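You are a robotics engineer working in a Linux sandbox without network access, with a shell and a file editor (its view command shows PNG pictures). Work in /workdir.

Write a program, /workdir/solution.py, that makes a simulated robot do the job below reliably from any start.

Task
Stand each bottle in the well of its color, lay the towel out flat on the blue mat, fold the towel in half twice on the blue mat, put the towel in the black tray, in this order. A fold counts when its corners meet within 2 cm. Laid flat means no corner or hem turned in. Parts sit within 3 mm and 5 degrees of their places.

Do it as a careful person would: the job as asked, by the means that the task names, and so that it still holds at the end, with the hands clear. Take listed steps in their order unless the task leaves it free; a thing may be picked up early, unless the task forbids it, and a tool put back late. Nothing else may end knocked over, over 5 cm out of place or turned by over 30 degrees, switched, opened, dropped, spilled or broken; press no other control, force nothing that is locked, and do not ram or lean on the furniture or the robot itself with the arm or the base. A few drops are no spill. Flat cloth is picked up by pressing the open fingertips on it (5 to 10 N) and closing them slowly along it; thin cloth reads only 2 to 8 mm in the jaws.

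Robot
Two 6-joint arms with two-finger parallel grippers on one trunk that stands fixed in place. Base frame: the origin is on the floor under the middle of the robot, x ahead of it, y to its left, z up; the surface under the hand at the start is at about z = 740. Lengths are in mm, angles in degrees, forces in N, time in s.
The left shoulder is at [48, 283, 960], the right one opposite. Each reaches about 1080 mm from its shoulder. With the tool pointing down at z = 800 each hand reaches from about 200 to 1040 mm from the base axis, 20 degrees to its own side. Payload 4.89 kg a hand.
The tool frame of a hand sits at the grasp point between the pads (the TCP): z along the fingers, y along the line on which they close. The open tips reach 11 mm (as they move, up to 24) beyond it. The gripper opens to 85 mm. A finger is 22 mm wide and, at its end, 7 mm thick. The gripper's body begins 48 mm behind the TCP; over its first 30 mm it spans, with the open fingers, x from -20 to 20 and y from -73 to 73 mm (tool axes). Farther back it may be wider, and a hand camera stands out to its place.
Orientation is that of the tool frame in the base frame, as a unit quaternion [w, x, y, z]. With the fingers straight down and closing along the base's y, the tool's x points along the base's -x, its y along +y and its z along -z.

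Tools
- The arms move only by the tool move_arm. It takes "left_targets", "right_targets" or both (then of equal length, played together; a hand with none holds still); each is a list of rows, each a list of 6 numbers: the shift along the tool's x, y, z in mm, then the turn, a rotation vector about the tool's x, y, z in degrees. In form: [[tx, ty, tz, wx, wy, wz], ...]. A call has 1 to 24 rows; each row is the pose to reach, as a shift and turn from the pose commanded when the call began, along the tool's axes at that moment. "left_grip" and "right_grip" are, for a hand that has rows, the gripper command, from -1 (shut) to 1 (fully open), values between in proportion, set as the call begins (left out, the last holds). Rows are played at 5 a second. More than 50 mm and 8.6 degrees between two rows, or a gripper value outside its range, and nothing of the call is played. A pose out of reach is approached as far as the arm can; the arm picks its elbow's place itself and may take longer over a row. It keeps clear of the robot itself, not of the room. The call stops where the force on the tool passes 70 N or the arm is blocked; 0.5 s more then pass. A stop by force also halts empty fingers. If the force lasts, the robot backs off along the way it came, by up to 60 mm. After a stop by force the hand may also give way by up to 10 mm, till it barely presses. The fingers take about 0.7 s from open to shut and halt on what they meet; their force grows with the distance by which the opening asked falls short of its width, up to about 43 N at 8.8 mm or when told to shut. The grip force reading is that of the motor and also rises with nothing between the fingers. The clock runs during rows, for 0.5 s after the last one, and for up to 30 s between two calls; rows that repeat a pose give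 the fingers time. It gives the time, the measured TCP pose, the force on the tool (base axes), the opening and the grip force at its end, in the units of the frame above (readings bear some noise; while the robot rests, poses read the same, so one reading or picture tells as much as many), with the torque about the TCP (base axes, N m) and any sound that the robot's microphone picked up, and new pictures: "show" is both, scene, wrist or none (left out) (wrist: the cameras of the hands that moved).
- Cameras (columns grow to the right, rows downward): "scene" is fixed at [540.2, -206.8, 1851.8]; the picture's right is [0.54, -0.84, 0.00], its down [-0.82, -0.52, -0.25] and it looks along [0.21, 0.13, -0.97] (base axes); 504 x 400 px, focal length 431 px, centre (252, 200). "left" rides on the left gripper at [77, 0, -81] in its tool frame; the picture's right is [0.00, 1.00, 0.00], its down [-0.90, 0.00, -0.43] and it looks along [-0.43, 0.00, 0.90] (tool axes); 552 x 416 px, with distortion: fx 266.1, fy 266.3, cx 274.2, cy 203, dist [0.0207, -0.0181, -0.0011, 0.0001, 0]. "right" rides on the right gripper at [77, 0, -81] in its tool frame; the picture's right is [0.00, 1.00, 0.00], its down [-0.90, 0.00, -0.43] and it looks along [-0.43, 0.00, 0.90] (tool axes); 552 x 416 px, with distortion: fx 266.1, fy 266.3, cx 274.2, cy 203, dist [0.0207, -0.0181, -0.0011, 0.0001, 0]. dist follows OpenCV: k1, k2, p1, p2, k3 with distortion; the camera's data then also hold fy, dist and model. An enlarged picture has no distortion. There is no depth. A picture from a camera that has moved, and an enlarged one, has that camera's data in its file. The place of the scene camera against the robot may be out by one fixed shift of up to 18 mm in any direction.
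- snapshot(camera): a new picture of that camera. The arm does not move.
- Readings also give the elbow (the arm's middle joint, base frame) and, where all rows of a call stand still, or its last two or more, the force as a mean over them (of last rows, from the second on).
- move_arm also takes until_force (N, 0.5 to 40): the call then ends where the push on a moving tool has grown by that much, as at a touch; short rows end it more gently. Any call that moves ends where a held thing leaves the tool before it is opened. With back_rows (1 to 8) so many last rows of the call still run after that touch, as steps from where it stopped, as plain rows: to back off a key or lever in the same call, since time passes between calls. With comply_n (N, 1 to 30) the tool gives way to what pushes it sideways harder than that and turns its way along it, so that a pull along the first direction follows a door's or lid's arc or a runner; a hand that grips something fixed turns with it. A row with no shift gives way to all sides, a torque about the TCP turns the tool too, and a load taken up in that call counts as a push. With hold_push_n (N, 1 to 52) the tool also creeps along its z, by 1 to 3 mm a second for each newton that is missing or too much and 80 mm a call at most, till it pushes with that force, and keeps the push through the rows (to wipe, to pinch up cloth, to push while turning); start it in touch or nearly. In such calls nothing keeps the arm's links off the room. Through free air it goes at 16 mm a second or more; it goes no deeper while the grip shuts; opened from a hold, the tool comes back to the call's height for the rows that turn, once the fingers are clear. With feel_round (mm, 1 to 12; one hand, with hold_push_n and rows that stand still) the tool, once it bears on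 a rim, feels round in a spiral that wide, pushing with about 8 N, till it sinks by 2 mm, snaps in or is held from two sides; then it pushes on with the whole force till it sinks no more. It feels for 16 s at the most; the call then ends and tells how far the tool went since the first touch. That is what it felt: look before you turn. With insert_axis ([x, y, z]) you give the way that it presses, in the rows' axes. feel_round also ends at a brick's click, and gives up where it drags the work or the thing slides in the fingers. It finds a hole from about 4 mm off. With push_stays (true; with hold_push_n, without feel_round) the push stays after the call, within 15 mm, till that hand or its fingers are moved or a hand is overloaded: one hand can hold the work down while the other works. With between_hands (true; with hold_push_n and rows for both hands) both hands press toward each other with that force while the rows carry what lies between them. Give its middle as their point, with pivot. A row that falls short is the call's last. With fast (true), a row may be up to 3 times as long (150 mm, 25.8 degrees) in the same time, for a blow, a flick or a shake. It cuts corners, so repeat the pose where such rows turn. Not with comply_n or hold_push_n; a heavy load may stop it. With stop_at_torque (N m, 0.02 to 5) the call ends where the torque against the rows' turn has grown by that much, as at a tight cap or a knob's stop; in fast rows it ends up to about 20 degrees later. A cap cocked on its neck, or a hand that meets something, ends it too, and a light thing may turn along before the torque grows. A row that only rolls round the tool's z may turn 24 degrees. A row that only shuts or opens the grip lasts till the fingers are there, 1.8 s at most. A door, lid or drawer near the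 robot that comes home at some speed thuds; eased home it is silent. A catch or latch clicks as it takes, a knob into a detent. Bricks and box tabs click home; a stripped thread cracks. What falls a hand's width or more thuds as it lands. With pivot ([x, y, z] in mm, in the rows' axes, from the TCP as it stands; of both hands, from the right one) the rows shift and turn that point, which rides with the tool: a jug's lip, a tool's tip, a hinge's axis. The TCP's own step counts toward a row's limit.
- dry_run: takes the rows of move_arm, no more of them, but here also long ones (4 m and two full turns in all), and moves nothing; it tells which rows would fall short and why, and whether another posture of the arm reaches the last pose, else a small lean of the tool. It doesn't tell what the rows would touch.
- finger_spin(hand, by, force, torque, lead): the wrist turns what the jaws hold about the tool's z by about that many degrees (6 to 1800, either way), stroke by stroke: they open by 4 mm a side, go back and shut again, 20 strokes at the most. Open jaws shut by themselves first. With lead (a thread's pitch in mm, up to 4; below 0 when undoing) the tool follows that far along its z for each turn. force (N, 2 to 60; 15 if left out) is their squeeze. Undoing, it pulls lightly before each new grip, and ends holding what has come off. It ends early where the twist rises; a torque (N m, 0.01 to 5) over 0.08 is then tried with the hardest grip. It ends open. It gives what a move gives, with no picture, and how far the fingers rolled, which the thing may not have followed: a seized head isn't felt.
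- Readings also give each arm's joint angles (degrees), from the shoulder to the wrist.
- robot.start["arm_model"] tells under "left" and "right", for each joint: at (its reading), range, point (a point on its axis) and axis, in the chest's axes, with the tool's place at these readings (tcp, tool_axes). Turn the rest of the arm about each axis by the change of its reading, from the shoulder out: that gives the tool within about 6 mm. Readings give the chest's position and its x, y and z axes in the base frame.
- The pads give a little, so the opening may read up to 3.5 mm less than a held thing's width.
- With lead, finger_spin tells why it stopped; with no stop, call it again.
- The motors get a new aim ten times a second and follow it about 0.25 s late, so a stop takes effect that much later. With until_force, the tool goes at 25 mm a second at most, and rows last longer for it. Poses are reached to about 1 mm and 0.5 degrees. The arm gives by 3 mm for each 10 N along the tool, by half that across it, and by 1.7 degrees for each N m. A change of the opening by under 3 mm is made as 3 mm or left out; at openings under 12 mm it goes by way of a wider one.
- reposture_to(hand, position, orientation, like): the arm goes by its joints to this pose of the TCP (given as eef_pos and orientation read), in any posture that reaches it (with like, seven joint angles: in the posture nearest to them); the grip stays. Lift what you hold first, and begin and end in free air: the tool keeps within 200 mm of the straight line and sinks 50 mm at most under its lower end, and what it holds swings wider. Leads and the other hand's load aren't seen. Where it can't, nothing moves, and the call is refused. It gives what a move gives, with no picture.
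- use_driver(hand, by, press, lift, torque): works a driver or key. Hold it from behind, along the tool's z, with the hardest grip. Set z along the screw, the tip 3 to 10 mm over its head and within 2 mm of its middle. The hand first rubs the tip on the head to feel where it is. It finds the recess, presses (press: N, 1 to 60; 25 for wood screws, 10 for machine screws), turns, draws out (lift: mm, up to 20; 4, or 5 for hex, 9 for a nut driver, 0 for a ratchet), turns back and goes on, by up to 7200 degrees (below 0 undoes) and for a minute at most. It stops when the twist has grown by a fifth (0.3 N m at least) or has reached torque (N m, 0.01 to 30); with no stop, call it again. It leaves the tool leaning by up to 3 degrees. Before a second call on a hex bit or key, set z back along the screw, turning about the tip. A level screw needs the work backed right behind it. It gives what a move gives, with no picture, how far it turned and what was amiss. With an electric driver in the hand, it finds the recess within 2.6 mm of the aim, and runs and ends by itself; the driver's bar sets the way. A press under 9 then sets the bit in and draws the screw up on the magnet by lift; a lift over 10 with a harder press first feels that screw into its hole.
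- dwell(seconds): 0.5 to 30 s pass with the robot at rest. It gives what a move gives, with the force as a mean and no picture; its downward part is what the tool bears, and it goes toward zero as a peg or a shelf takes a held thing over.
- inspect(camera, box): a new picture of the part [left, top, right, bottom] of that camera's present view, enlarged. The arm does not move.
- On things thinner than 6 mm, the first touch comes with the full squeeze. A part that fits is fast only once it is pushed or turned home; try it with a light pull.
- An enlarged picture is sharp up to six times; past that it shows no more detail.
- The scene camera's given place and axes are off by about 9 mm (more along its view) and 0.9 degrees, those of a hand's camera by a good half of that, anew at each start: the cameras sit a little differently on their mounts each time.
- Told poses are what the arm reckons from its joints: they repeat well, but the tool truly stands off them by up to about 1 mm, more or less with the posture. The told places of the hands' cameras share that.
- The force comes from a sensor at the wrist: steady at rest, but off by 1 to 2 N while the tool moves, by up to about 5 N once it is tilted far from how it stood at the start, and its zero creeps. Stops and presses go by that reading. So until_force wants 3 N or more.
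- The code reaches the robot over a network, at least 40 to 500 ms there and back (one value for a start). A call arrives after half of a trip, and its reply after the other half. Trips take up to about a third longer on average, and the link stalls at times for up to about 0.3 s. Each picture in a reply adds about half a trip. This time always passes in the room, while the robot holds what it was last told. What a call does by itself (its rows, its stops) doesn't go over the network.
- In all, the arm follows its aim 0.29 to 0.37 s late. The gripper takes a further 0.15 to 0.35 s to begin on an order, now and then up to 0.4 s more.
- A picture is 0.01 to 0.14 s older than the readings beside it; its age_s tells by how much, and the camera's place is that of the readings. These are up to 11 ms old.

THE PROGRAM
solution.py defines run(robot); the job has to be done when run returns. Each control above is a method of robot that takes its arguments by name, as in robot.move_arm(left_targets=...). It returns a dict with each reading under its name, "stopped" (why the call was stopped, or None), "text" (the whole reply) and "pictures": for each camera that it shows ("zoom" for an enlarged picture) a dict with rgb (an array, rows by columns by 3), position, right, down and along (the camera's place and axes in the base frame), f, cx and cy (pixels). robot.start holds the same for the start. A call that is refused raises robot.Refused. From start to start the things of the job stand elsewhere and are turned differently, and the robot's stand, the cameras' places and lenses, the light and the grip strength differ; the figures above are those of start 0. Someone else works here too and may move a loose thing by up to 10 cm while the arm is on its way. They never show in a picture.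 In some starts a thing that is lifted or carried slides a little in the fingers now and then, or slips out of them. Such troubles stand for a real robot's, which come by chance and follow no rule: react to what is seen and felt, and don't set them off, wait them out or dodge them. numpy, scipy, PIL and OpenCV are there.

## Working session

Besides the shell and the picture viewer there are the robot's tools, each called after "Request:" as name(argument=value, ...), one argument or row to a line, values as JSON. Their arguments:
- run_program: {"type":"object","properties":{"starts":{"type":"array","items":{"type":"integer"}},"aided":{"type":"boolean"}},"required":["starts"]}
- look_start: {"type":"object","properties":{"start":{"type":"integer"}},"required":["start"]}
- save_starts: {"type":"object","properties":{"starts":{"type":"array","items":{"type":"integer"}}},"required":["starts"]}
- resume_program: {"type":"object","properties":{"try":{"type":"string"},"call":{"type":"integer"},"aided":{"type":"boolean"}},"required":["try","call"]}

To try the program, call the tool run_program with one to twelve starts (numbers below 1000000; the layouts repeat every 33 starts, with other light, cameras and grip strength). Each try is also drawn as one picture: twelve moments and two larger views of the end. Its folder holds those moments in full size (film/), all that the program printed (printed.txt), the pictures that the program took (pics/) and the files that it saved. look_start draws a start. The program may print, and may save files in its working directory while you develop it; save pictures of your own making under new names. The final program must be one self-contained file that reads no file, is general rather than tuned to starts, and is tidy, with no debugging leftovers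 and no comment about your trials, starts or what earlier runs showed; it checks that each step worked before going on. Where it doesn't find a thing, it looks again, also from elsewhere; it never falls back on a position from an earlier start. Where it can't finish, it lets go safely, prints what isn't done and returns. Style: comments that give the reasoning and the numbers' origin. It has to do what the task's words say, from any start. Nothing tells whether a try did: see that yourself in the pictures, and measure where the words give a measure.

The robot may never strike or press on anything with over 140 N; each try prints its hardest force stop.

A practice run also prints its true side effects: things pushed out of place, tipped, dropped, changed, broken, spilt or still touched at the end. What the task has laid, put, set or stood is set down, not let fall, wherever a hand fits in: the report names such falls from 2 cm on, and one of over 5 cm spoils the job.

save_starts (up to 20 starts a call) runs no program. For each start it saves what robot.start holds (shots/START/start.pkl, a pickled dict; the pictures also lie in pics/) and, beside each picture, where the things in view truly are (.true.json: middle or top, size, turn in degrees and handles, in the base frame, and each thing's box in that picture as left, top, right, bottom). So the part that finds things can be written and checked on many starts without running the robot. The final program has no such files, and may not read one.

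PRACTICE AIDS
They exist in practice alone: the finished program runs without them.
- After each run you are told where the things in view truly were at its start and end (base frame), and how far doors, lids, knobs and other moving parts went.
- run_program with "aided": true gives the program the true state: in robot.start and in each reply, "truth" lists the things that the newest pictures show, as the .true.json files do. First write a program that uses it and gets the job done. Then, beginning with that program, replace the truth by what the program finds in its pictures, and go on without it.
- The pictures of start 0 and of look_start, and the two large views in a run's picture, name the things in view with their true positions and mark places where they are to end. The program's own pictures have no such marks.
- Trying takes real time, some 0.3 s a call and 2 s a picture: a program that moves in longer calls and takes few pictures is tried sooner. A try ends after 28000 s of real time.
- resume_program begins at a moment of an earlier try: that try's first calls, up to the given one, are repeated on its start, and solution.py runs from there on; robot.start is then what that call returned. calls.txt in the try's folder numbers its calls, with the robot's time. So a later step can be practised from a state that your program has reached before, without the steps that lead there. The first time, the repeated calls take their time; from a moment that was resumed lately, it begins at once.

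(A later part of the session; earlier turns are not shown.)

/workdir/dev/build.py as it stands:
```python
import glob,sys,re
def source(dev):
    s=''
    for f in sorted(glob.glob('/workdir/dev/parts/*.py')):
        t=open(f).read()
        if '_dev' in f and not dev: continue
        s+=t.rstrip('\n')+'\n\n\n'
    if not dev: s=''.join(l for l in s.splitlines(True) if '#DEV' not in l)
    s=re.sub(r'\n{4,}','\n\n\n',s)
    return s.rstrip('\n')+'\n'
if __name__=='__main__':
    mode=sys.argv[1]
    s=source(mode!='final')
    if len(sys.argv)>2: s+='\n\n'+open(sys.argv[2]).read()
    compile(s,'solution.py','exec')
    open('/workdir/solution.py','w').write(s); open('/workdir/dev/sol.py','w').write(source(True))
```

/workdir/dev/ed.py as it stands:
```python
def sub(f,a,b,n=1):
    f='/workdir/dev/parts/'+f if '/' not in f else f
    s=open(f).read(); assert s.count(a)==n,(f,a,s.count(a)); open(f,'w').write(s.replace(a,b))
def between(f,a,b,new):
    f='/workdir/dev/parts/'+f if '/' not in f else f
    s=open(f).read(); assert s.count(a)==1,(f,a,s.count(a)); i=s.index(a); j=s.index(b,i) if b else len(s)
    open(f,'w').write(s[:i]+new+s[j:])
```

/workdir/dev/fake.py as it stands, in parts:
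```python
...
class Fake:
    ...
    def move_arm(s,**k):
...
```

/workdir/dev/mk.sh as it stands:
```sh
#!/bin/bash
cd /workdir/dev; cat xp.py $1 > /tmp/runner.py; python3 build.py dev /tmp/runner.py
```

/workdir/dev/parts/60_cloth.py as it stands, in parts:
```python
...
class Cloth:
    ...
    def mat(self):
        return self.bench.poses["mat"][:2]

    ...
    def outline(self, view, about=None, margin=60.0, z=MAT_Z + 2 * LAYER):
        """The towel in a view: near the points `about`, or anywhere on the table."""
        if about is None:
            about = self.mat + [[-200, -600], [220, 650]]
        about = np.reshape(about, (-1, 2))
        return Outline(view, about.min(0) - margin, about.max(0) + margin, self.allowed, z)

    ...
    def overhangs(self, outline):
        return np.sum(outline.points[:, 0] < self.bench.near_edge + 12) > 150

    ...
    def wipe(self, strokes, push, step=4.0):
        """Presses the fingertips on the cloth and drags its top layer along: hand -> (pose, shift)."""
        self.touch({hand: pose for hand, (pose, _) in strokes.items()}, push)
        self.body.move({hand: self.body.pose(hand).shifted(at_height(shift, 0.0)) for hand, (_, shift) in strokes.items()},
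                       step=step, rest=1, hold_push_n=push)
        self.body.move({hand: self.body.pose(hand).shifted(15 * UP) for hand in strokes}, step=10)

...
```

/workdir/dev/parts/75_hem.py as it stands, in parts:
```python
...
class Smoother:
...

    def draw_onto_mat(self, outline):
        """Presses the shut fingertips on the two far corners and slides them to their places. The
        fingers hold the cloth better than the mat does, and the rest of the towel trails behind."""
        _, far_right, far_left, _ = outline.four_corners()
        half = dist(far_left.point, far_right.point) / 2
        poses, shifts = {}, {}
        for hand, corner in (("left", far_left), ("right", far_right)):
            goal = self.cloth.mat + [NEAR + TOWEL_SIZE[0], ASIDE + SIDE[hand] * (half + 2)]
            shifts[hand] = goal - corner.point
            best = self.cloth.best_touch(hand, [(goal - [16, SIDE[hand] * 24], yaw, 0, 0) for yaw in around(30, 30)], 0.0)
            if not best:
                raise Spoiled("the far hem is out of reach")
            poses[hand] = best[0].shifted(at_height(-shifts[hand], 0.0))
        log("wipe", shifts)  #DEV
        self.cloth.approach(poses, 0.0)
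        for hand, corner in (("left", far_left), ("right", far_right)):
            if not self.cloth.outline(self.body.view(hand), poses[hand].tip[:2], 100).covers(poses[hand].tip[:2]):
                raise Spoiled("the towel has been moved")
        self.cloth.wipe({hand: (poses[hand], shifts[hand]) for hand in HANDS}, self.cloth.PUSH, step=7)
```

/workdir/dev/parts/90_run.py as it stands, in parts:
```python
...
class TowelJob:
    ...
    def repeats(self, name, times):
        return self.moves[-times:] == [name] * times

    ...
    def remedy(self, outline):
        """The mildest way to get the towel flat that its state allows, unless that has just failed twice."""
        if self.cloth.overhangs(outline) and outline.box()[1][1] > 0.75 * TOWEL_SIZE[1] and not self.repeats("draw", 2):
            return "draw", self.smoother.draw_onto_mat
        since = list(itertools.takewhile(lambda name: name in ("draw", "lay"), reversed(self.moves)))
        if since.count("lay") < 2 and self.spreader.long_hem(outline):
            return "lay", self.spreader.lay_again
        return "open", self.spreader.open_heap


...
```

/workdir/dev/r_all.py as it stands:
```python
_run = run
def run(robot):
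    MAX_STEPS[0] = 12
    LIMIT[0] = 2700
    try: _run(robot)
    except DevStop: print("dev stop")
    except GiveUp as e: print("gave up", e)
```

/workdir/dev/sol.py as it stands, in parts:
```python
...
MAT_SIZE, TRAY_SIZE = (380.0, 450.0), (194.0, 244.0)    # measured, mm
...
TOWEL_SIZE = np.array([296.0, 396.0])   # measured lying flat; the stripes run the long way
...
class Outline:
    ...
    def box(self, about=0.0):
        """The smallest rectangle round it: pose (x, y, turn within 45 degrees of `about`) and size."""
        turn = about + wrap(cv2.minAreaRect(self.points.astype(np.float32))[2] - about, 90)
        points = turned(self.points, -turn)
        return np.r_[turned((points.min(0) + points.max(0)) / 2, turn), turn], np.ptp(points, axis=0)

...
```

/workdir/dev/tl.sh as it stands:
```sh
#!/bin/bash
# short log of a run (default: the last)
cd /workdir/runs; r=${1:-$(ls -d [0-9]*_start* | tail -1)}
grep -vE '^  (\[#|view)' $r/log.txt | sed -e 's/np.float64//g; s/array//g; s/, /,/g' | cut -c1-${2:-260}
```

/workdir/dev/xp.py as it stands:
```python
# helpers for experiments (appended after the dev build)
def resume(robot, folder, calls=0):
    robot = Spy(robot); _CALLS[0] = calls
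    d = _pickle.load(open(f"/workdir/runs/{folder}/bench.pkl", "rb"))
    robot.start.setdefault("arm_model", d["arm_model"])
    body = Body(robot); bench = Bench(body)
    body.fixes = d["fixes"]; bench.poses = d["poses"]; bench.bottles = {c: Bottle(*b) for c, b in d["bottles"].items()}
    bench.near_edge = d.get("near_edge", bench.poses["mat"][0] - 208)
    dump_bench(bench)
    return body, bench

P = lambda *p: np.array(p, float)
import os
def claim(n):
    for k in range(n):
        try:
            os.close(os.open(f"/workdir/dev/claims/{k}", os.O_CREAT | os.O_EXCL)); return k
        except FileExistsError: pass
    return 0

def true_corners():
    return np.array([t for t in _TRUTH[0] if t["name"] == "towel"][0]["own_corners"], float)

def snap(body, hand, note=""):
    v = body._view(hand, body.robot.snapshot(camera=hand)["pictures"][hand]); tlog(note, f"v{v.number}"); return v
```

```bash
cd /workdir/runs; for s in 5 14; do grep -nE "70 N|passes|force on the tool passed|blocked" 045_start$s/log.txt | cut -c1-330; done; grep -h "stopped" 045_start*/log.txt | sed 's/.*stopped/stopped/' | sed 's/[0-9]\+/N/g' | cut -c1-110 | sort | uniq -c
```

```text
520:  [#300 859.6s/1935] L[820.8 177.  767.2] e[-111.5   -1.6   -1.5] F[ 0.9 -0.3  0.1] w0.0 T[-2.9 15.  -0.9] lev0.34 R[ 818.1 -184.1  766.5] e[-114.3    1.1   -2.3] F[-1.7 -0.3  4.3] w0.0 T[ 2.  0. -2.] lev0.12 {'hold_push_n': 8.0} ['stops so far: 1, the hardest at 70 N', 'stopped in row 11 (right hand): the force on the tool 
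521:  [#301 860.9s/1938] L[820.1 177.1 782.4] e[-0.7  0.1  0.2] F[ 0.6 -0.5 -0.3] w0.0 R[ 818.1 -184.3  781. ] e[ 0.  -0.2 -0.5] F[0.3 0.6 1.4] w0.0  ['stops so far: 1, the hardest at 70 N']
523:  [#302 865.7s/1943] L[ 470.4  519.9 1000.5] e[ 0.4 -0.1  0.5] F[ 0.6 -0.6  0.6] w0.0 R[ 470.2 -518.7  999.9] e[ 0.2  1.3 -0.1] F[0.5 0.5 1.5] w0.0  ['stops so far: 1, the hardest at 70 N']
526:  [#305 872.5s/1952] L[ 705.1   -1.  1060.5] e[-1.9  0.5  0.5] F[ 0.8 -0.3  0.3] w85.3 {'left_grip': 1.0} ['stops so far: 1, the hardest at 70 N']
528:  [#306 875.3s/1955] L[ 777.2   11.5 1060.2] e[ 0.4 -0.5  0.2] F[ 0.5 -1.1  0.3] w85.3 {'left_grip': 1.0} ['stops so far: 1, the hardest at 70 N']
530:  [#307 879.2s/1961] L[ 825.5  364.6 1060.4] e[ 1.4 -0.5  0.4] F[ 0.3 -1.4  0.4] w85.3 {'left_grip': 1.0} ['stops so far: 1, the hardest at 70 N']
532:  [#308 883.0s/1964] L[470.  520.1 999.8] e[ 0.   0.1 -0.2] F[ 1.2 -1.1  0.4] w85.3  ['stops so far: 1, the hardest at 70 N']
533:  [#309 887.8s/1969] R[ 824.1 -396.1 1059.3] e[-0.  -1.2 -0.7] F[0.3 0.6 1.3] w85.3 {'right_grip': 1.0} ['stops so far: 1, the hardest at 70 N']
538:  [#310 893.6s/1975] L[776.3 176.6 838.3] e[ 1.2  2.2 -0.1] F[ 0.7 -0.5  0.8] w0.0 R[ 784.8 -173.9  839.3] e[0.2 0.5 1.1] F[0.  0.2 1.4] w0.0 {'left_grip': -1.0, 'right_grip': -1.0} ['stops so far: 1, the hardest at 70 N']
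541:  [#311 896.0s/1979] L[789.4 174.3 771.8] e[ 0.1 -0.1 -0.1] F[ 1.  -0.5  1.1] w0.0 R[ 785.  -173.9  770.4] e[0.4 0.5 0.2] F[0.1 0.3 1.9] w0.0  ['stops so far: 1, the hardest at 70 N']
542:  [#312 897.8s/1984] L[790.2 174.3 769.9] e[ 0.8  0.  -1.9] F[-2.3 -0.6  8.7] w0.0 T[-3.8 34.  -3.3] lev-0.01 R[ 784.9 -174.   768.8] e[-0.1 -0.1 -1.6] F[-1.1  0.2  6.6] w0.0 T[ 4. -9. -1.] lev-0.23 {'hold_push_n': 8.0} ['stops so far: 1, the hardest at 70 N']
543:  [#313 903.6s/2004] L[927.4 173.5 768.5] e[-0.1  0.  -1.4] F[-2.5 -0.2  5. ] w0.0 T[-8.7 21.  -2.3] lev-0.01 R[ 931.6 -178.5  768.8] e[-0.8  0.5  0. ] F[-4.6  0.8  8.1] w0.0 T[ 1.  25.  -1.1] lev-0.23 {'hold_push_n': 8.0} ['stops so far: 1, the hardest at 70 N']
544:  [#314 904.9s/2008] L[928.2 173.8 781.1] e[ 0.8  0.3 -2.4] F[ 0.7 -0.4  0.1] w0.0 R[ 932.7 -179.4  780.2] e[ 1.1 -0.9 -3.6] F[-0.3  0.1  1.2] w0.0  ['stops so far: 1, the hardest at 70 N']
546:  [#315 910.1s/2014] L[ 469.6  518.6 1000.8] e[-0.4 -1.4  0.8] F[ 0.8 -0.9  0. ] w0.0 R[ 469.4 -519.9  998.4] e[-0.6  0.1 -1.6] F[0.2 0.1 1.4] w0.0  ['stops so far: 1, the hardest at 70 N']
551:  [#318 916.2s/2022] L[686.3 175.9 835.5] e[0.9 0.4 0.4] F[ 0.5 -0.4  0.2] w48.1 {'left_grip': 0.13} ['stops so far: 1, the hardest at 70 N']
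554:  [#319 918.5s/2026] L[685.7 175.4 766.5] e[ 0.3 -0.2 -0.6] F[ 0.2 -0.3  1.2] w48.1  ['stops so far: 1, the hardest at 70 N']
555:  [#320 920.3s/2030] L[686.  175.4 765.3] e[ 0.3  0.  -1.2] F[-0.3 -0.1  7.1] w48.3 T[19.2  7.6 -2. ] lev0.16 {'hold_push_n': 8.0} ['stops so far: 1, the hardest at 70 N']
556:  [#321 922.6s/2037] L[685.6 175.2 767.1] e[-0.4 -0.2  1.8] F[-1.2  0.2  9.4] w34.9 T[18.1  5.6  0. ] lev0.16 {'hold_push_n': 8.0, 'left_grip': -0.15} ['stops so far: 1, the hardest at 70 N']
557:  [#322 924.4s/2042] L[686.1 175.5 768.1] e[0.5 0.3 1. ] F[-0.4 -2.4  7.2] w24.4 T[ 9.1  5.8 -1. ] lev0.33 {'hold_push_n': 8.0, 'left_grip': -0.44} ['stops so far: 1, the hardest at 70 N']
558:  [#323 926.3s/2050] L[686.3 175.7 768.5] e[0.2 0.2 0.4] F[ 1.7 -1.1  6.4] w11.1 T[ 6.  -0.1 -1. ] lev0.08 {'hold_push_n': 8.0, 'left_grip': -0.72} ['stops so far: 1, the hardest at 70 N']
559:  [#324 932.3s/2069] L[686.4 175.7 768.4] e[ 0.1  0.  -0.1] F[ 2.7 -1.5  7.5] w6.3 T[ 9.   0.8 -1. ] lev0.49 {'hold_push_n': 8.0, 'left_grip': -1.0} ['stops so far: 1, the hardest at 70 N']
560:  [#325 938.1s/2089] L[ 762.4  -71.5 1206.2] e[ 1.9 -2.7 -6.5] F[1.3 0.4 0.2] w2.7  ['stops so far: 1, the hardest at 70 N']
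561:  [#326 939.6s/2092] L[ 762.5  -71.3 1206.3] e[ 2.  -2.5 -6.4] F[1.3 0.4 0.5] w2.7  ['stops so far: 1, the hardest at 70 N']
562:  [#327 945.3s/2111] L[769.7 395.8 788. ] e[ 0.6 -9.3  1. ] F[ 0.8 -1.   0.2] w2.7  ['stops so far: 1, the hardest at 70 N']
563:  [#328 946.5s/2114] L[769.7 403.9 784.9] e[ 0.6 -1.2 -2.1] F[ 0.5 -1.   0. ] w2.7  ['stops so far: 1, the hardest at 70 N']
568:  [#331 953.0s/2132] R[832.3 -11.4 838. ] e[ 1.2 -0.5  2.9] F[-0.1  0.9  1.6] w48.3 {'right_grip': 0.13} ['stops so far: 1, the hardest at 70 N']
571:  [#332 955.4s/2137] R[831.7 -10.6 767.5] e[0.2 0.1 0.4] F[0.4 0.8 1.1] w48.3  ['stops so far: 1, the hardest at 70 N']
572:  [#333 957.2s/2141] R[831.9 -10.6 765.3] e[ 0.2  0.  -2.2] F[-1.8 -0.3  8.3] w49.1 T[-3.5  7.  -6. ] lev0.04 {'hold_push_n': 8.0} ['stops so far: 1, the hardest at 70 N']
573:  [#334 960.3s/2149] R[831.6 -10.  767.1] e[-0.3  0.6  1.8] F[-2.2  1.5  8.5] w36.3 T[-15.1   5.6  -1.9] lev-0.10 {'hold_push_n': 8.0, 'right_grip': -0.15} ['stops so far: 1, the hardest at 70 N']
574:  [#335 962.0s/2153] R[831.7 -10.3 768. ] e[ 0.1 -0.3  0.9] F[-2.2 -0.5  8.7] w24.8 T[-11.    5.7  -2. ] lev-0.21 {'hold_push_n': 8.0, 'right_grip': -0.44} ['stops so far: 1, the hardest at 70 N']
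575:  [#336 963.9s/2158] R[831.8 -10.  768.4] e[0.1 0.3 0.4] F[-1.3  2.4  6.8] w9.7 T[-4.7  6.2 -1. ] lev-0.07 {'hold_push_n': 8.0, 'right_grip': -0.72} ['stops so far: 1, the hardest at 70 N']
576:  [#337 969.8s/2175] R[830.9  -9.6 768.1] e[-0.9  0.4 -0.3] F[-2.3  1.9  7.2] w2.7 T[-8.1  5.  -4. ] lev0.04 {'hold_push_n': 8.0, 'right_grip': -1.0} ['stops so far: 1, the hardest at 70 N']
577:  [#338 973.8s/2187] L[ 774.1  245.1 1070.1] e[-0.  -0.   0.1] F[ 0.2 -0.1 -0.1] w2.7 R[ 774.  -134.  1067.5] e[-0.1  0.9 -2.5] F[0.2 1.4 1.1] w2.7  ['stops so far: 1, the hardest at 70 N']
578:  [#339 977.0s/2196] L[ 774.1  282.9 1070. ] e[ -0.  -32.2   0. ] F[ 0.5 -2.2  0.2] w2.7 R[ 773.9 -173.2 1068.6] e[-0.2 31.7 -1.4] F[0.3 2.7 1.8] w2.7 {'until_force': 3.5} ['stops so far: 1, the hardest at 70 N', "stopped in row 12 (left hand): the force on the tool changed by as much as was asked; the commanded pose now lie
581:  [#340 982.2s/2212] L[662.9 299.  783.3] e[-1.2 -0.2  0.3] F[ 0.9 -2.2  1. ] w2.7 R[ 662.2 -148.6  783.9] e[-1.9  0.4  0.9] F[0.3 2.2 2.1] w2.7  ['stops so far: 1, the hardest at 70 N']
586:  [#343 985.5s/2225] L[663.2 299.2 783.3] e[0.3 0.2 0. ] F[ 0.8 -0.1  0.7] w45.6 {'left_grip': 0.06} ['stops so far: 1, the hardest at 70 N']
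587:  [#344 987.4s/2229] L[663.2 299.2 853.1] e[ 0.2  0.  -0.2] F[ 0.8 -0.4 -0.1] w45.6  ['stops so far: 1, the hardest at 70 N']
588:  [#345 993.2s/2245] L[817.7 177.7 834.2] e[-0.   0.1 -0.9] F[ 0.7 -0.1  0.8] w48.3 {'left_grip': 0.13} ['stops so far: 1, the hardest at 70 N']
589:  [#346 994.3s/2249] L[817.7 177.7 834.4] e[-0.   0.1 -0.7] F[ 0.8 -0.3  0.8] w48.3 {'left_grip': 0.13} ['stops so far: 1, the hardest at 70 N']
592:  [#347 996.6s/2256] L[814. 174. 767.] e[ 0.4  0.  -0.1] F[ 0.9 -0.6  1.1] w48.3  ['stops so far: 1, the hardest at 70 N']
593:  [#348 998.4s/2262] L[814.3 173.7 765.2] e[ 0.3 -0.3 -1.8] F[-0.6 -0.1  8. ] w48.7 T[-23.7   4.3  -1. ] lev-0.10 {'hold_push_n': 8.0} ['stops so far: 1, the hardest at 70 N']
594:  [#349 1000.4s/2268] L[814.2 173.8 767.2] e[-0.1  0.1  2. ] F[-1.   0.3  8.4] w34.0 T[-18.7   5.1  -1. ] lev-0.10 {'hold_push_n': 8.0, 'left_grip': -0.15} ['stops so far: 1, the hardest at 70 N']
595:  [#350 1001.9s/2273] L[814.1 173.9 768.2] e[-0.1  0.1  1. ] F[-0.2  1.   8. ] w23.9 T[-14.7   2.    1. ] lev-0.22 {'hold_push_n': 8.0, 'left_grip': -0.44} ['stops so far: 1, the hardest at 70 N']
596:  [#351 1003.7s/2279] L[814.  174.1 768.5] e[-0.1  0.2  0.3] F[-1.9  0.3  8.1] w11.1 T[-19.6   5.6   1.1] lev-0.12 {'hold_push_n': 8.0, 'left_grip': -0.72} ['stops so far: 1, the hardest at 70 N']
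597:  [#352 1009.6s/2297] L[814.1 174.1 768.4] e[ 0.1  0.  -0.1] F[-1.4  0.2  7.6] w2.7 T[-15.1   5.6   2. ] lev-0.22 {'hold_push_n': 8.0, 'left_grip': -1.0} ['stops so far: 1, the hardest at 70 N']
598:  [#353 1013.6s/2313] L[ 774.5  221.4 1065.3] e[ 0.4  0.3 -4.7] F[ 1.  -0.1  0. ] w2.7 R[ 775.2 -111.3 1069.1] e[ 1.1 -0.4 -0.9] F[-0.2  0.6  1.9] w2.7  ['stops so far: 1, the hardest at 70 N']
599:  [#354 1016.1s/2319] L[ 774.1  243.8 1066.6] e[ -0.  -71.3  -3.4] F[ 0.5 -2.8 -0.1] w2.7 R[ 775.5 -133.1 1069.8] e[ 1.4 71.8 -0.2] F[0.1 3.  1.4] w2.7 {'until_force': 3.5} ['stops so far: 1, the hardest at 70 N', "stopped in row 8 (left hand): the force on the tool changed by as much as was asked; the commanded pose now lie
602:  [#355 1019.0s/2327] L[ 878.4  182.7 1069.2] e[ 0.4  0.  -0.4] F[ 0.7 -0.3  0.6] w2.7 R[ 877.4 -189.  1069.5] e[-0.5 -0.6 -0.1] F[-0.8  0.8  1.3] w2.7  ['stops so far: 1, the hardest at 70 N']
603:  [#356 1024.4s/2346] L[557.1 182.  784.8] e[-0.   0.5 -0.2] F[ 0.7 -0.3  0.7] w2.7 R[ 557.2 -187.   785.3] e[0.1 0.2 0.3] F[0.1 0.3 1.3] w2.7  ['stops so far: 1, the hardest at 70 N']
604:  [#357 1026.3s/2352] L[557.2 182.  784.9] e[0.1 0.  0.1] F[ 0.6 -0.3  0.7] w30.0 R[ 557.2 -187.   785.3] e[0. 0. 0.] F[0.  0.4 1.3] w30.0 {'left_grip': -0.29, 'right_grip': -0.29} ['stops so far: 1, the hardest at 70 N']
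605:  [#358 1028.3s/2357] L[557.2 182.  854.4] e[-0.2 -0.4 -0.5] F[ 0.4 -0.4  0.2] w30.0 R[ 557.  -187.2  855.5] e[-0.2 -0.6  0.2] F[-0.2  0.5  1.1] w30.0  ['stops so far: 1, the hardest at 70 N']
607:  [#359 1032.8s/2361] L[ 469.5  519.9 1000.6] e[-0.5 -0.1  0.6] F[ 0.6 -0.8  0.6] w29.6 R[ 470.1 -520.6  998.8] e[ 0.1 -0.6 -1.2] F[0.7 1.1 1.5] w29.6  ['stops so far: 1, the hardest at 70 N']
610:  [#362 1039.3s/2369] L[ 702.1    0.6 1061.5] e[-0.3  0.6  1.5] F[0.2 0.3 0.2] w85.3 {'left_grip': 1.0} ['stops so far: 1, the hardest at 70 N']
612:  [#363 1042.1s/2373] L[ 776.6   12.  1059.6] e[-0.2 -0.  -0.4] F[-0.2 -0.4  0.6] w85.3 {'left_grip': 1.0} ['stops so far: 1, the hardest at 70 N']
614:  [#364 1046.1s/2377] L[ 824.   365.  1060.2] e[-0.1 -0.1  0.2] F[ 0.9 -0.6  0.8] w85.3 {'left_grip': 1.0} ['stops so far: 1, the hardest at 70 N']
616:  [#365 1049.9s/2381] L[470.8 519.7 998. ] e[ 0.8 -0.3 -2. ] F[ 0.8 -0.9  0.2] w85.3  ['stops so far: 1, the hardest at 70 N']
617:  [#366 1054.6s/2386] R[ 824.2 -395.3 1060.5] e[ 0.1 -0.4  0.5] F[0.1 0.5 1.4] w85.3 {'right_grip': 1.0} ['stops so far: 1, the hardest at 70 N']
417:  [#233 701.2s/1446] L[829.7 109.9 768.6] e[-99.3 -13.8  -0.3] F[0.9 0.8 0.2] w0.0 T[6.7 6.  2.7] lev0.14 R[ 805.1 -240.6  766. ] e[-127.7   -9.9   -1.5] F[-1.5 -0.3  2.1] w0.0 T[-3. -9. -0.] lev-0.00 {'hold_push_n': 8.0} ['stops so far: 1, the hardest at 70 N', 'stopped in row 12 (right hand): the force on the tool passed i
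418:  [#234 702.8s/1451] L[829.2 109.5 783.3] e[-0.5 -0.4 -0.3] F[ 0.9  0.5 -0.5] w0.0 R[ 804.8 -240.7  780.9] e[-0.3 -0.1 -0.1] F[-0.3 -0.1 -0.5] w0.0  ['stops so far: 1, the hardest at 70 N']
420:  [#235 708.1s/1457] L[ 470.3  519.7 1000.4] e[ 0.3 -0.3  0.4] F[ 1.1  0.5 -0.8] w0.0 R[ 470.3 -519.4  999.8] e[ 0.3  0.6 -0.2] F[-0.4  0.1 -0.5] w0.0  ['stops so far: 1, the hardest at 70 N']
423:  [#238 715.6s/1467] L[ 729.   -52.3 1058.7] e[ 0.6  0.  -1.3] F[ 0.2  0.7 -1. ] w85.1 {'left_grip': 1.0} ['stops so far: 1, the hardest at 70 N']
425:  [#239 718.4s/1471] L[ 755.6  -21.8 1060.2] e[-0.   0.2  0.2] F[-0.1  0.7 -0.3] w85.1 {'left_grip': 1.0} ['stops so far: 1, the hardest at 70 N']
427:  [#240 722.6s/1476] L[ 824.4  314.3 1060. ] e[-0.4  0.2  0. ] F[-0.1  0.  -0.7] w85.1 {'left_grip': 1.0} ['stops so far: 1, the hardest at 70 N']
429:  [#241 726.8s/1480] L[ 469.4  520.  1000.1] e[-0.6  0.   0.1] F[ 0.9  0.3 -0.9] w85.1  ['stops so far: 1, the hardest at 70 N']
430:  [#242 731.7s/1484] R[ 824.6 -445.3 1061. ] e[-0.2  0.6  1. ] F[ 0.  -0.3 -0.5] w84.8 {'right_grip': 1.0} ['stops so far: 1, the hardest at 70 N']
435:  [#243 737.9s/1493] L[815.4 106.  836. ] e[-0.4  1.1 -2.4] F[1.7 0.  0.2] w0.0 R[ 771.5 -240.6  838.6] e[ 0.5 -0.   0.4] F[-0.2 -0.3  0. ] w0.0 {'left_grip': -1.0, 'right_grip': -1.0} ['stops so far: 1, the hardest at 70 N']
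438:  [#244 740.7s/1497] L[830.2 104.6 772.3] e[ 0.2 -0.3  0.4] F[0.5 0.3 0.2] w0.0 R[ 772.  -240.4  770.1] e[ 1.   0.2 -0.1] F[-0.3 -0.1 -0.5] w0.0  ['stops so far: 1, the hardest at 70 N']
439:  [#245 742.6s/1502] L[831.7 104.9 768.9] e[ 1.5  0.3 -3.4] F[-2.2  2.   8.2] w0.0 T[10.8 34.   2.7] lev-0.23 R[ 771.9 -240.4  767.6] e[-0.1  0.  -2.5] F[-2.7 -0.9  9.4] w0.0 T[-9.  3. -1.] lev-0.11 {'hold_push_n': 8.0} ['stops so far: 1, the hardest at 70 N']
440:  [#246 748.5s/1529] L[926.5 121.5 768.8] e[-2.4 -2.  -0.1] F[-4.2 -0.3  4.7] w0.0 T[14.5  7.   1. ] lev-0.34 R[ 930.1 -229.8  767.5] e[-3.6  1.3 -0.1] F[-7.5  0.3  9.3] w0.0 T[-6. 11.  3.] lev0.23 {'hold_push_n': 8.0} ['stops so far: 1, the hardest at 70 N']
441:  [#247 750.1s/1535] L[928.5 122.  768.6] e[-0.4 -1.5 -0.3] F[-4.9 -0.7  6.3] w0.0 T[13.5 19.   1.1] lev-0.34 R[ 932.6 -229.7  767.7] e[-1.1  1.4  0.1] F[-5.4  0.4  6.2] w0.0 T[-4.  4.  3.] lev0.23 {'hold_push_n': 8.0} ['stops so far: 1, the hardest at 70 N']
442:  [#248 751.7s/1540] L[929.2 123.6 779.2] e[ 0.7  1.6 -4.4] F[ 0.3  0.2 -0.4] w0.0 R[ 933.3 -230.2  778. ] e[ 0.7 -0.5 -4.7] F[ 0.  -0.2 -0.9] w0.0  ['stops so far: 1, the hardest at 70 N']
444:  [#249 757.2s/1546] L[470.1 520.7 998.1] e[ 0.1  0.7 -1.9] F[ 0.1  0.6 -1. ] w0.0 R[ 472.  -521.6 1001.2] e[ 2.  -1.6  1.2] F[-0.3  0.  -0.6] w0.0  ['stops so far: 1, the hardest at 70 N']
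449:  [#252 764.1s/1556] L[794.3 130.8 835.1] e[0.6 0.1 0. ] F[ 0.   0.7 -1.1] w48.0 R[ 798.6 -237.4  834.4] e[ 0.2 -0.4 -0.7] F[-0.3  0.2 -0.2] w48.3 {'left_grip': 0.13, 'right_grip': 0.13} ['stops so far: 1, the hardest at 70 N']
458:  [#253 767.0s/1559] L[795.  132.5 767. ] e[ 0.4  0.7 -0.1] F[ 0.5  0.7 -0.2] w48.0 R[ 793.4 -238.2  766.9] e[-0.  -0.6 -0.2] F[ 0.   0.3 -0.5] w48.3  ['stops so far: 1, the hardest at 70 N']
459:  [#254 768.8s/1564] L[795.4 132.5 764.6] e[ 0.4  0.  -2.4] F[-1.8  1.4  8.7] w48.6 T[13.  -5.9 -1. ] lev-0.08 R[ 793.7 -238.2  764.8] e[ 0.3  0.  -2.1] F[-0.8 -2.1  7.7] w48.6 T[-1.  2. -0.] lev-0.08 {'hold_push_n': 8.0} ['stops so far: 1, the hardest at 70 N']
460:  [#255 771.6s/1573] L[795.6 132.1 766.3] e[ 0.2 -0.4  1.7] F[-0.6  1.7  8.6] w37.8 T[  0.1 -17.   -0.1] lev0.40 R[ 793.6 -237.7  766.4] e[-0.1  0.5  1.6] F[-1.6 -0.6  8.6] w36.5 T[5.9 7.1 1. ] lev0.16 {'hold_push_n': 8.0, 'left_grip': -0.15, 'right_grip': -0.15} ['stops so far: 1, the hardest at 70 N']
461:  [#256 774.1s/1581] L[794.9 132.2 767.5] e[-0.7  0.1  1.2] F[-0.6 -0.2  8.7] w25.0 T[14.1 -9.9 -0.1] lev0.24 R[ 793.9 -237.6  767.6] e[0.3 0.1 1.2] F[-0.1 -0.1  7.8] w25.0 T[-1.1  8.   1. ] lev0.08 {'hold_push_n': 8.0, 'left_grip': -0.44, 'right_grip': -0.44} ['stops so far: 1, the hardest at 70 N']
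462:  [#257 777.0s/1591] L[795.4 132.4 767.3] e[ 0.5  0.2 -0.2] F[ 0.3 -0.5  7.8] w21.8 T[  3.1 -12.   -1.1] lev0.32 R[ 793.6 -237.9  767.9] e[-0.3 -0.3  0.3] F[-1.1  0.9  8.9] w12.5 T[-5.1  7.9  1. ] lev0.25 {'hold_push_n': 8.0, 'left_grip': -0.72, 'right_grip': -0.72} ['stops so far: 1, the hardest at 70 N']
463:  [#258 783.1s/1610] L[795.2 132.5 767.7] e[-0.2  0.1  0.4] F[-2.   1.1  7.6] w3.2 T[ 9.1 -8.9  0. ] lev0.08 R[ 793.5 -238.1  767.8] e[-0.1 -0.2 -0.1] F[-0.6  0.6  7.4] w3.8 T[-9.2  9.9  1. ] lev0.00 {'hold_push_n': 8.0, 'left_grip': -1.0, 'right_grip': -1.0} ['stops so far: 1, the hardest at 70 N']
465:  [#260 788.5s/1627] L[642.8 131.1 927.7] e[ 0.   0.2 -4.3] F[-0.3  0.7 -0.8] w3.2 R[ 642.7 -239.   928.5] e[-0.1 -0.3 -3.5] F[ 0.   0.2 -0.8] w2.6  ['stops so far: 1, the hardest at 70 N']
467:  [#262 793.9s/1646] L[776.9 130.9 778.8] e[ 0.1 -0.  -0.2] F[-0.4  0.2 -0.4] w3.2 R[ 776.4 -239.   778.6] e[-0.4 -0.3 -0.4] F[-0.3  0.3  0.1] w2.6  ['stops so far: 1, the hardest at 70 N']
469:  [#264 796.7s/1656] L[776.9 130.9 778.9] e[0.  0.  0.1] F[-0.3  0.2 -0.5] w24.0 R[ 776.4 -238.9  778.7] e[0.  0.1 0.1] F[-0.3  0.3 -0.1] w23.7 {'left_grip': -0.44, 'right_grip': -0.44} ['stops so far: 1, the hardest at 70 N']
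470:  [#265 798.9s/1662] L[806.5 130.6 780.7] e[-0.3 -0.3 -0.3] F[ 0.   0.6 -0.7] w24.0 R[ 807.  -239.4  780.5] e[ 0.2 -0.7 -0.5] F[-0.7  0.1 -0.4] w23.7  ['stops so far: 1, the hardest at 70 N']
471:  [#266 801.0s/1665] L[806.4 130.6 851.1] e[-0.1  0.4  0.4] F[ 0.7  0.4 -0.7] w24.0 R[ 806.9 -239.2  850.5] e[-0.4  0.3  0. ] F[ 0.  -0.2 -0.4] w23.7  ['stops so far: 1, the hardest at 70 N']
472:  [#267 805.7s/1668] L[ 470.3  518.5 1001.9] e[ 0.3 -1.5  1.9] F[ 0.7  0.6 -0.8] w24.0 R[ 470.8 -520.1 1001. ] e[ 0.8 -0.1  1. ] F[-0.1  0.3 -0.5] w23.7  ['stops so far: 1, the hardest at 70 N']
479:  [#270 813.3s/1678] R[600.7 -54.6 827.8] e[-0.1 -0.1  1.5] F[-0.9 -0.5  0. ] w45.4 L[779.5 -52.4 836.6] e[ 1.5  1.4 -0.3] F[0.4 0.6 0. ] w44.8 {'right_grip': 0.06, 'left_grip': 0.06} ['stops so far: 1, the hardest at 70 N']
482:  [#271 816.2s/1681] R[638.  -54.2 792.3] e[0.1 0.2 0.4] F[-1.3 -0.4  0.3] w45.4  ['stops so far: 1, the hardest at 70 N']
487:  [#272 818.9s/1686] R[640.3 -54.5 769. ] e[-0.3 -0.1 -0.2] F[-1.3 -0.2  0.3] w45.4 L[778.4 -53.5 768. ] e[ 0.4  0.3 -0.9] F[0.2 0.9 0.1] w44.8  ['stops so far: 1, the hardest at 70 N']
488:  [#273 820.8s/1693] R[642.2 -54.5 767.1] e[ 1.9  0.  -1.9] F[-4.2 -0.5  5.5] w45.4 T[-7. -7.  2.] lev0.08 L[778.7 -53.7 765.4] e[ 0.3 -0.2 -2.6] F[-1.3  1.2  8.2] w45.4 T[ 1.9 18.   0. ] lev0.11 {'hold_push_n': 8.0} ['stops so far: 1, the hardest at 70 N']
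489:  [#274 824.1s/1704] R[642.5 -54.7 767.7] e[ 0.3 -0.2  0.6] F[-3.  -2.4  6.4] w33.9 T[  1.9 -10.    1.1] lev0.22 L[779.1 -53.9 767. ] e[ 0.4 -0.2  1.6] F[-0.1 -0.4  7.9] w33.9 T[-1.  7.  1.] lev-0.12 {'hold_push_n': 8.0, 'right_grip': -0.21, 'left_grip': -0.21} ['stops so far: 1, the hardest at 70 N']
490:  [#275 825.9s/1712] R[643.1 -55.1 768.3] e[ 0.6 -0.4  0.6] F[-3.8 -3.6  8.6] w23.7 T[ 1.9 -9.   1.1] lev0.16 L[779.3 -53.5 767.9] e[0.2 0.4 0.9] F[1.6 0.5 8.6] w22.7 T[ 3.  3. -0.] lev0.11 {'hold_push_n': 8.0, 'right_grip': -0.47, 'left_grip': -0.47} ['stops so far: 1, the hardest at 70 N']
491:  [#276 827.8s/1721] R[643.2 -54.7 768.6] e[0.1 0.4 0.3] F[-1.7 -2.2  8. ] w12.2 T[-12.5 -13.    0.7] lev0.05 L[778.8 -54.3 768.2] e[-0.5 -0.8  0.3] F[ 0.9 -0.3  8.7] w12.5 T[16.9 12.1  0.9] lev-0.12 {'hold_push_n': 8.0, 'right_grip': -0.74, 'left_grip': -0.74} ['stops so far: 1, the hardest at 70 N']
492:  [#277 830.1s/1732] R[643.4 -54.9 768.6] e[ 0.2 -0.2  0. ] F[-1.9 -1.3  8.1] w4.8 T[-12.3 -21.    2.8] lev0.44 L[778.9 -54.2 768.2] e[0.1 0.1 0. ] F[ 1.  -0.7  8.2] w8.3 T[ 5.9 20.   2.9] lev-0.12 {'hold_push_n': 8.0, 'right_grip': -1.0, 'left_grip': -1.0} ['stops so far: 1, the hardest at 70 N']
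494:  [#279 836.3s/1763] L[790.3 169.1 977.7] e[-0.5  0.  -4.3] F[ 0.6  0.6 -1.3] w1.9 R[656.2 170.3 972.8] e[ 0.9  1.3 -5.4] F[-0.6 -1.1 -0.3] w4.5  ['stops so far: 1, the hardest at 70 N']
496:  [#281 842.9s/1786] L[789.7 -66.2 782.6] e[-1.1 -0.3  1.6] F[0.1 2.  0. ] w1.9 R[655.2 -67.1 778.6] e[-0.1 -1.1  1.4] F[-0.3  0.3  0. ] w4.5  ['stops so far: 1, the hardest at 70 N']
498:  [#283 845.4s/1795] L[789.7 -66.1 782.7] e[0.  0.1 0.1] F[ 0.6  1.6 -0.2] w24.0 R[655.2 -67.  778.6] e[0.  0.1 0. ] F[-0.5 -0.2 -0.3] w23.7 {'left_grip': -0.44, 'right_grip': -0.44} ['stops so far: 1, the hardest at 70 N']
499:  [#284 847.5s/1801] L[790.8 -96.  780. ] e[-0.  -0.1 -1. ] F[ 0.5  0.9 -0.5] w24.0 R[655.2 -95.9 777.1] e[-0.1  0.1 -0.1] F[-0.9 -0.2  0.2] w23.7  ['stops so far: 1, the hardest at 70 N']
500:  [#285 849.6s/1805] L[791.3 -96.  850.7] e[ 0.9 -0.3  0.7] F[ 0.4  0.1 -0.6] w24.0 R[618.2 -96.4 836.2] e[ 0.3 -0.2 -0.2] F[-0.8 -0.8 -0.3] w23.7  ['stops so far: 1, the hardest at 70 N']
501:  [#286 854.9s/1809] L[ 468.3  518.7 1000.1] e[-1.7 -1.3  0.1] F[ 1.  -0.1 -0.2] w24.0 R[ 468.8 -519.5  999.8] e[-1.2  0.5 -0.2] F[-0.4  0.  -0.6] w23.7  ['stops so far: 1, the hardest at 70 N']
507:  [#289 861.4s/1815] R[731.6 -95.4 838.2] e[ 0.6 -0.6 -0.4] F[-0.7 -0.6 -0.9] w36.5 {'right_grip': -0.15} ['stops so far: 1, the hardest at 70 N']
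510:  [#290 863.9s/1818] R[730.7 -80.9 772.5] e[-0.3 -0.2  0.5] F[-0.4 -0.8 -0.8] w36.5  ['stops so far: 1, the hardest at 70 N']
511:  [#291 865.8s/1823] R[730.6 -80.1 769.2] e[-0.1  0.8 -3.3] F[-3.8 -2.2  4. ] w36.8 T[ 3.  -3.8  8.4] lev11.51 {'hold_push_n': 3.0} ['stops so far: 1, the hardest at 70 N']
512:  [#292 867.9s/1829] R[730.7 -75.2 768.8] e[ 0.1 -1.1  0. ] F[-1.  -6.4  6.4] w25.3 {'right_grip': -0.44} ['stops so far: 1, the hardest at 70 N']
513:  [#293 869.4s/1834] R[730.8 -68.9 768.2] e[ 0.2 -0.8  0.7] F[-1.6 -7.3  7.3] w14.1 {'right_grip': -0.72} ['stops so far: 1, the hardest at 70 N']
514:  [#294 871.5s/1841] R[731.1 -63.9 768.7] e[0.5 0.2 2. ] F[-2.  -8.7 11.7] w10.2 {'right_grip': -1.0} ['stops so far: 1, the hardest at 70 N']
516:  [#296 878.1s/1864] R[ 853.7 -193.3  979.4] e[-50.3  93.   -9.6] F[-0.5 -0.4 -1.1] w3.5  ['stops so far: 1, the hardest at 70 N']
517:  [#297 880.9s/1874] R[ 904.2 -284.8  981.7] e[ 0.2  1.5 -7.3] F[-0.3  0.  -0.7] w3.5  ['stops so far: 1, the hardest at 70 N']
521:  [#299 887.8s/1897] R[ 925.6 -501.1  791.1] e[-1.5 22.   6.1] F[ 0.1  0.1 -0.2] w3.8  ['stops so far: 1, the hardest at 70 N']
522:  [#300 889.6s/1904] R[ 927.3 -522.4  785.4] e[0.2 0.7 0.4] F[ 0.2  0.  -0.2] w3.8  ['stops so far: 1, the hardest at 70 N']
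524:  [#302 892.4s/1913] R[ 927.3 -522.4  785.4] e[0. 0. 0.] F[ 0.  -0.2 -0.2] w24.0 {'right_grip': -0.44} ['stops so far: 1, the hardest at 70 N']
525:  [#303 893.9s/1918] R[ 928.  -533.1  784.4] e[ 0.3 -0.  -0.6] F[-0.5 -0.1  0.2] w24.0  ['stops so far: 1, the hardest at 70 N']
526:  [#304 896.0s/1920] R[ 927.6 -533.5  854.6] e[-0.7 -0.1  0.2] F[-0.1 -0.1 -0.7] w24.0  ['stops so far: 1, the hardest at 70 N']
527:  [#305 898.8s/1923] R[ 902.  -444.5  960.4] e[-0.3  0.8  0.4] F[-0.4 -0.6 -0.3] w85.1 {'right_grip': 1.0} ['stops so far: 1, the hardest at 70 N']
532:  [#306 903.0s/1927] R[ 470.  -519.   997.7] e[ 0.   1.  -2.3] F[-0.3 -0.2 -0.4] w85.1  ['stops so far: 1, the hardest at 70 N']
     93 stopped in row N (left hand): the force on the tool changed by as much as was asked; the commanded pose now li
      1 stopped in row N (left hand): the held thing left the tool; the commanded pose is now the measured one
      2 stopped in row N (left hand): the held thing left the tool; the commanded pose is now the measured one']
    149 stopped in row N (right hand): the force on the tool changed by as much as was asked; the commanded pose now l
      2 stopped in row N (right hand): the force on the tool passed its limit at N N (the readings are from after the 
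      4 stopped in row N (right hand): the held thing left the tool; the commanded pose is now the measured one
     11 stopped in row N (right hand): the held thing left the tool; the commanded pose is now the measured one']
```

```bash
cd /workdir/dev; for s in 5 1; do echo s$s; ./tl.sh 045_start$s 400 | grep -E "^== step|look \[\[" | grep -B0 -A1 -E "\]\] (0\.9[0-9]|1\.0) " | sed -E 's/d01.*max [0-9]+//' | cut -c1-330; done
```

```text
s5
T #136 look [[941,-201,743],[643,-200,743],[642,192,743],[939,196,743]] 1.0 746.0  v55 area 1.005 open 1.00 [788.7  -2.6   0.2] [302.6 397.7] [297.  393.7] [299.1 397. ] [(941,-200,1.0),(939,196,1.0),(641,193,1.0),(643,-200,1.0)]
== step 1 Hem.fold #136
--
T #246 look [[623,-186,743],[915,-205,744],[941,187,744],[644,202,745]] 1.0 754.0  v85 area 1.000 open 1.00 [779.1  -0.4  -3.5] [303.  397.4] [295.5 393.9] [299.1 396.9] [(917,-204,1.0),(941,186,1.0),(642,205,0.9),(621,-186,1.0)]
== step 0 TowelJob.flatten #246
--
T #275 look [[937,-199,743],[643,-212,743],[624,181,743],[921,192,743]] 1.0 747.0  v97 area 1.003 open 1.00 [778.7  -9.3   2.6] [302.9 398.1] [296.6 393. ] [299.6 397.7] [(938,-198,1.0),(921,192,1.0),(622,180,1.0),(642,-211,1.0)]
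== step 0 TowelJob.flatten #275
s1
T #252 look [[669,-212,747],[941,-166,760],[951,183,743],[658,178,747]] 0.95 765.0  v80 area 0.955 open 1.00 [802.6 -14.5   0. ] [298.2 398. ] [282.3 366.8] [296.  394.7] [(945,-176,0.5),(952,183,1.0),(656,178,1.0),(667,-212,1.0)]
== step 0 TowelJob.flatten #252
--
T #281 look [[648,-201,748],[931,-184,763],[943,189,746],[651,188,754]] 1.0 763.0  v92 area 0.990 open 1.00 [791.4  -7.   -0. ] [305.8 395.2] [295.  389.4] [300. 393.] [(942,-192,1.0),(945,189,1.0),(649,188,1.0),(647,-202,1.0)]
== step 0 TowelJob.flatten #281
--
T #310 look [[649,-198,746],[931,-184,763],[945,190,745],[653,189,754]] 0.99 763.0  v104 area 0.992 open 1.00 [793.5  -5.5   0. ] [306. 394.] [298.  388.1] [300. 392.] [(942,-195,1.0),(947,190,1.0),(652,190,1.0),(647,-198,1.0)]
== step 0 TowelJob.flatten #310
```

```bash
cd /workdir/dev; python3 - <<'E'
from ed import *
sub('parts/60_cloth.py','''                       step=step, rest=1, hold_push_n=push)''','''                       step=step, rest=1, hold_push_n=push, until_force=25.0)''')
sub('parts/90_run.py','''        if self.cloth.overhangs(outline) and outline.box()[1][1] > 0.75 * TOWEL_SIZE[1] and not self.repeats("draw", 2):''',
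'''        if self.smoother.wants_drawing(outline) and not self.repeats("draw", 2):''')
sub('parts/75_hem.py','''    def draw_onto_mat(''','''    def wants_drawing(self, outline):
        """It lies open, but still partly between the mat and the robot."""
        near = outline.points[:, 0].min() < self.cloth.mat[0] - MAT_SIZE[0] / 2
        return outline.box()[1][1] > 0.75 * TOWEL_SIZE[1] and (
            self.cloth.overhangs(outline) or near and outline.area > 0.93 * TOWEL_SIZE.prod())

    def draw_onto_mat(''')
E
cat > r5.py <<'E'
def run(robot):
    r = robot.move_arm(right_targets=[[5,0,0,0,0,0],[10,0,0,0,0,0]], hold_push_n=8.0, until_force=25.0)
    print(r["text"])
E
./mk.sh r5.py
```

```text
(no output)
```

Request:
run_program(
  starts=[0],
  aided=true,
)

```text
start 0: the program ran to its end; ended at 1 s after 1 calls; force stops 0; side effects: none; picture: runs/081_start0/film.png
truly, at the start (base frame, mm): color wheel caddy middle [679.0, -420.0, 758.0], turned 174.0 degrees; white squeeze bottle middle [763.0, 25.0, 798.0], turned 161.0 degrees; red squeeze bottle middle [891.0, -103.0, 798.0], turned -124.0 degrees; orange squeeze bottle middle [690.0, -121.0, 798.0], turned 110.0 degrees; yellow squeeze bottle middle [929.0, 96.0, 798.0], turned 71.0 degrees; green squeeze bottle middle [799.0, 85.0, 798.0], turned 108.0 degrees; blue squeeze bottle middle [785.0, -202.0, 798.0], turned -51.0 degrees; purple squeeze bottle middle [769.0, -78.0, 798.0], turned 33.0 degrees; towel middle [829.0, 377.0, 761.0], its own corners [[791.0, 335.0, 741.0], [929.0, 346.0, 754.0], [869.0, 404.0, 753.0], [686.0, 426.0, 741.0]], 27% lying open; blue mat top [815.0, -15.0, 742.0], turned -90.0 degrees; linen tray top [910.0, -429.0, 744.0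], turned -101.0 degrees
truly, at the end (base frame, mm): color wheel caddy middle [679.0, -420.0, 758.0], turned 174.0 degrees; white squeeze bottle middle [763.0, 25.0, 798.0], turned 161.0 degrees; red squeeze bottle middle [891.0, -103.0, 798.0], turned -124.0 degrees; orange squeeze bottle middle [690.0, -121.0, 798.0], turned 110.0 degrees; yellow squeeze bottle middle [929.0, 96.0, 798.0], turned 71.0 degrees; green squeeze bottle middle [799.0, 85.0, 798.0], turned 108.0 degrees; blue squeeze bottle middle [785.0, -202.0, 798.0], turned -51.0 degrees; purple squeeze bottle middle [769.0, -78.0, 798.0], turned 33.0 degrees; towel middle [829.0, 377.0, 761.0], its own corners [[791.0, 335.0, 741.0], [929.0, 346.0, 754.0], [869.0, 404.0, 753.0], [686.0, 426.0, 741.0]], 27% lying open; blue mat top [815.0, -15.0, 742.0], turned -90.0 degrees; linen tray top [910.0, -429.0, 744.0], turned -101.0 degrees
clock: 1.3
left_eef_pos: [660.3, 232.7, 1065.3]
left_orientation: [-0.001, 0.001, 1.0, 0.0]
left_force: [-0.2, 0.3, 0.2]
left_ft_torque: [-0.05, -0.03, -0.01]
left_width: 85.3
left_grasp_force: 0.1
left_joint angles: [5.0, 17.4, 0.0, 81.1, 98.4, 90.0, 5.0]
left_elbow: [186.0, 402.2, 1366.0]
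right_eef_pos: [565.2, -245.9, 1089.3]
right_orientation: [0.001, 0.001, 1.0, 0.0]
right_force: [-0.2, 0.0, 0.3]
right_ft_torque: [0.0, -0.03, 0.01]
right_width: 85.3
right_grasp_force: 0.0
right_joint angles: [4.5, 3.8, 0.0, 93.9, 97.8, 90.0, 4.6]
right_elbow: [88.0, -410.9, 1383.9]
right joints allow a turn about the tool's z of: [170.0, -180.0]
chest position: [-0.2, -0.1, 960.1]
chest axes: [[1.0, 0.0, 0.0], [0.0, 1.0, 0.0], [0.0, 0.0, 1.0]]
```

```bash
cd /workdir/dev; sed -i 's/LIMIT\[0\] = 2700/LIMIT[0] = 3600/' r_all.py; ./mk.sh r_all.py; cp -r parts old/parts082
```

```text
(no output)
```

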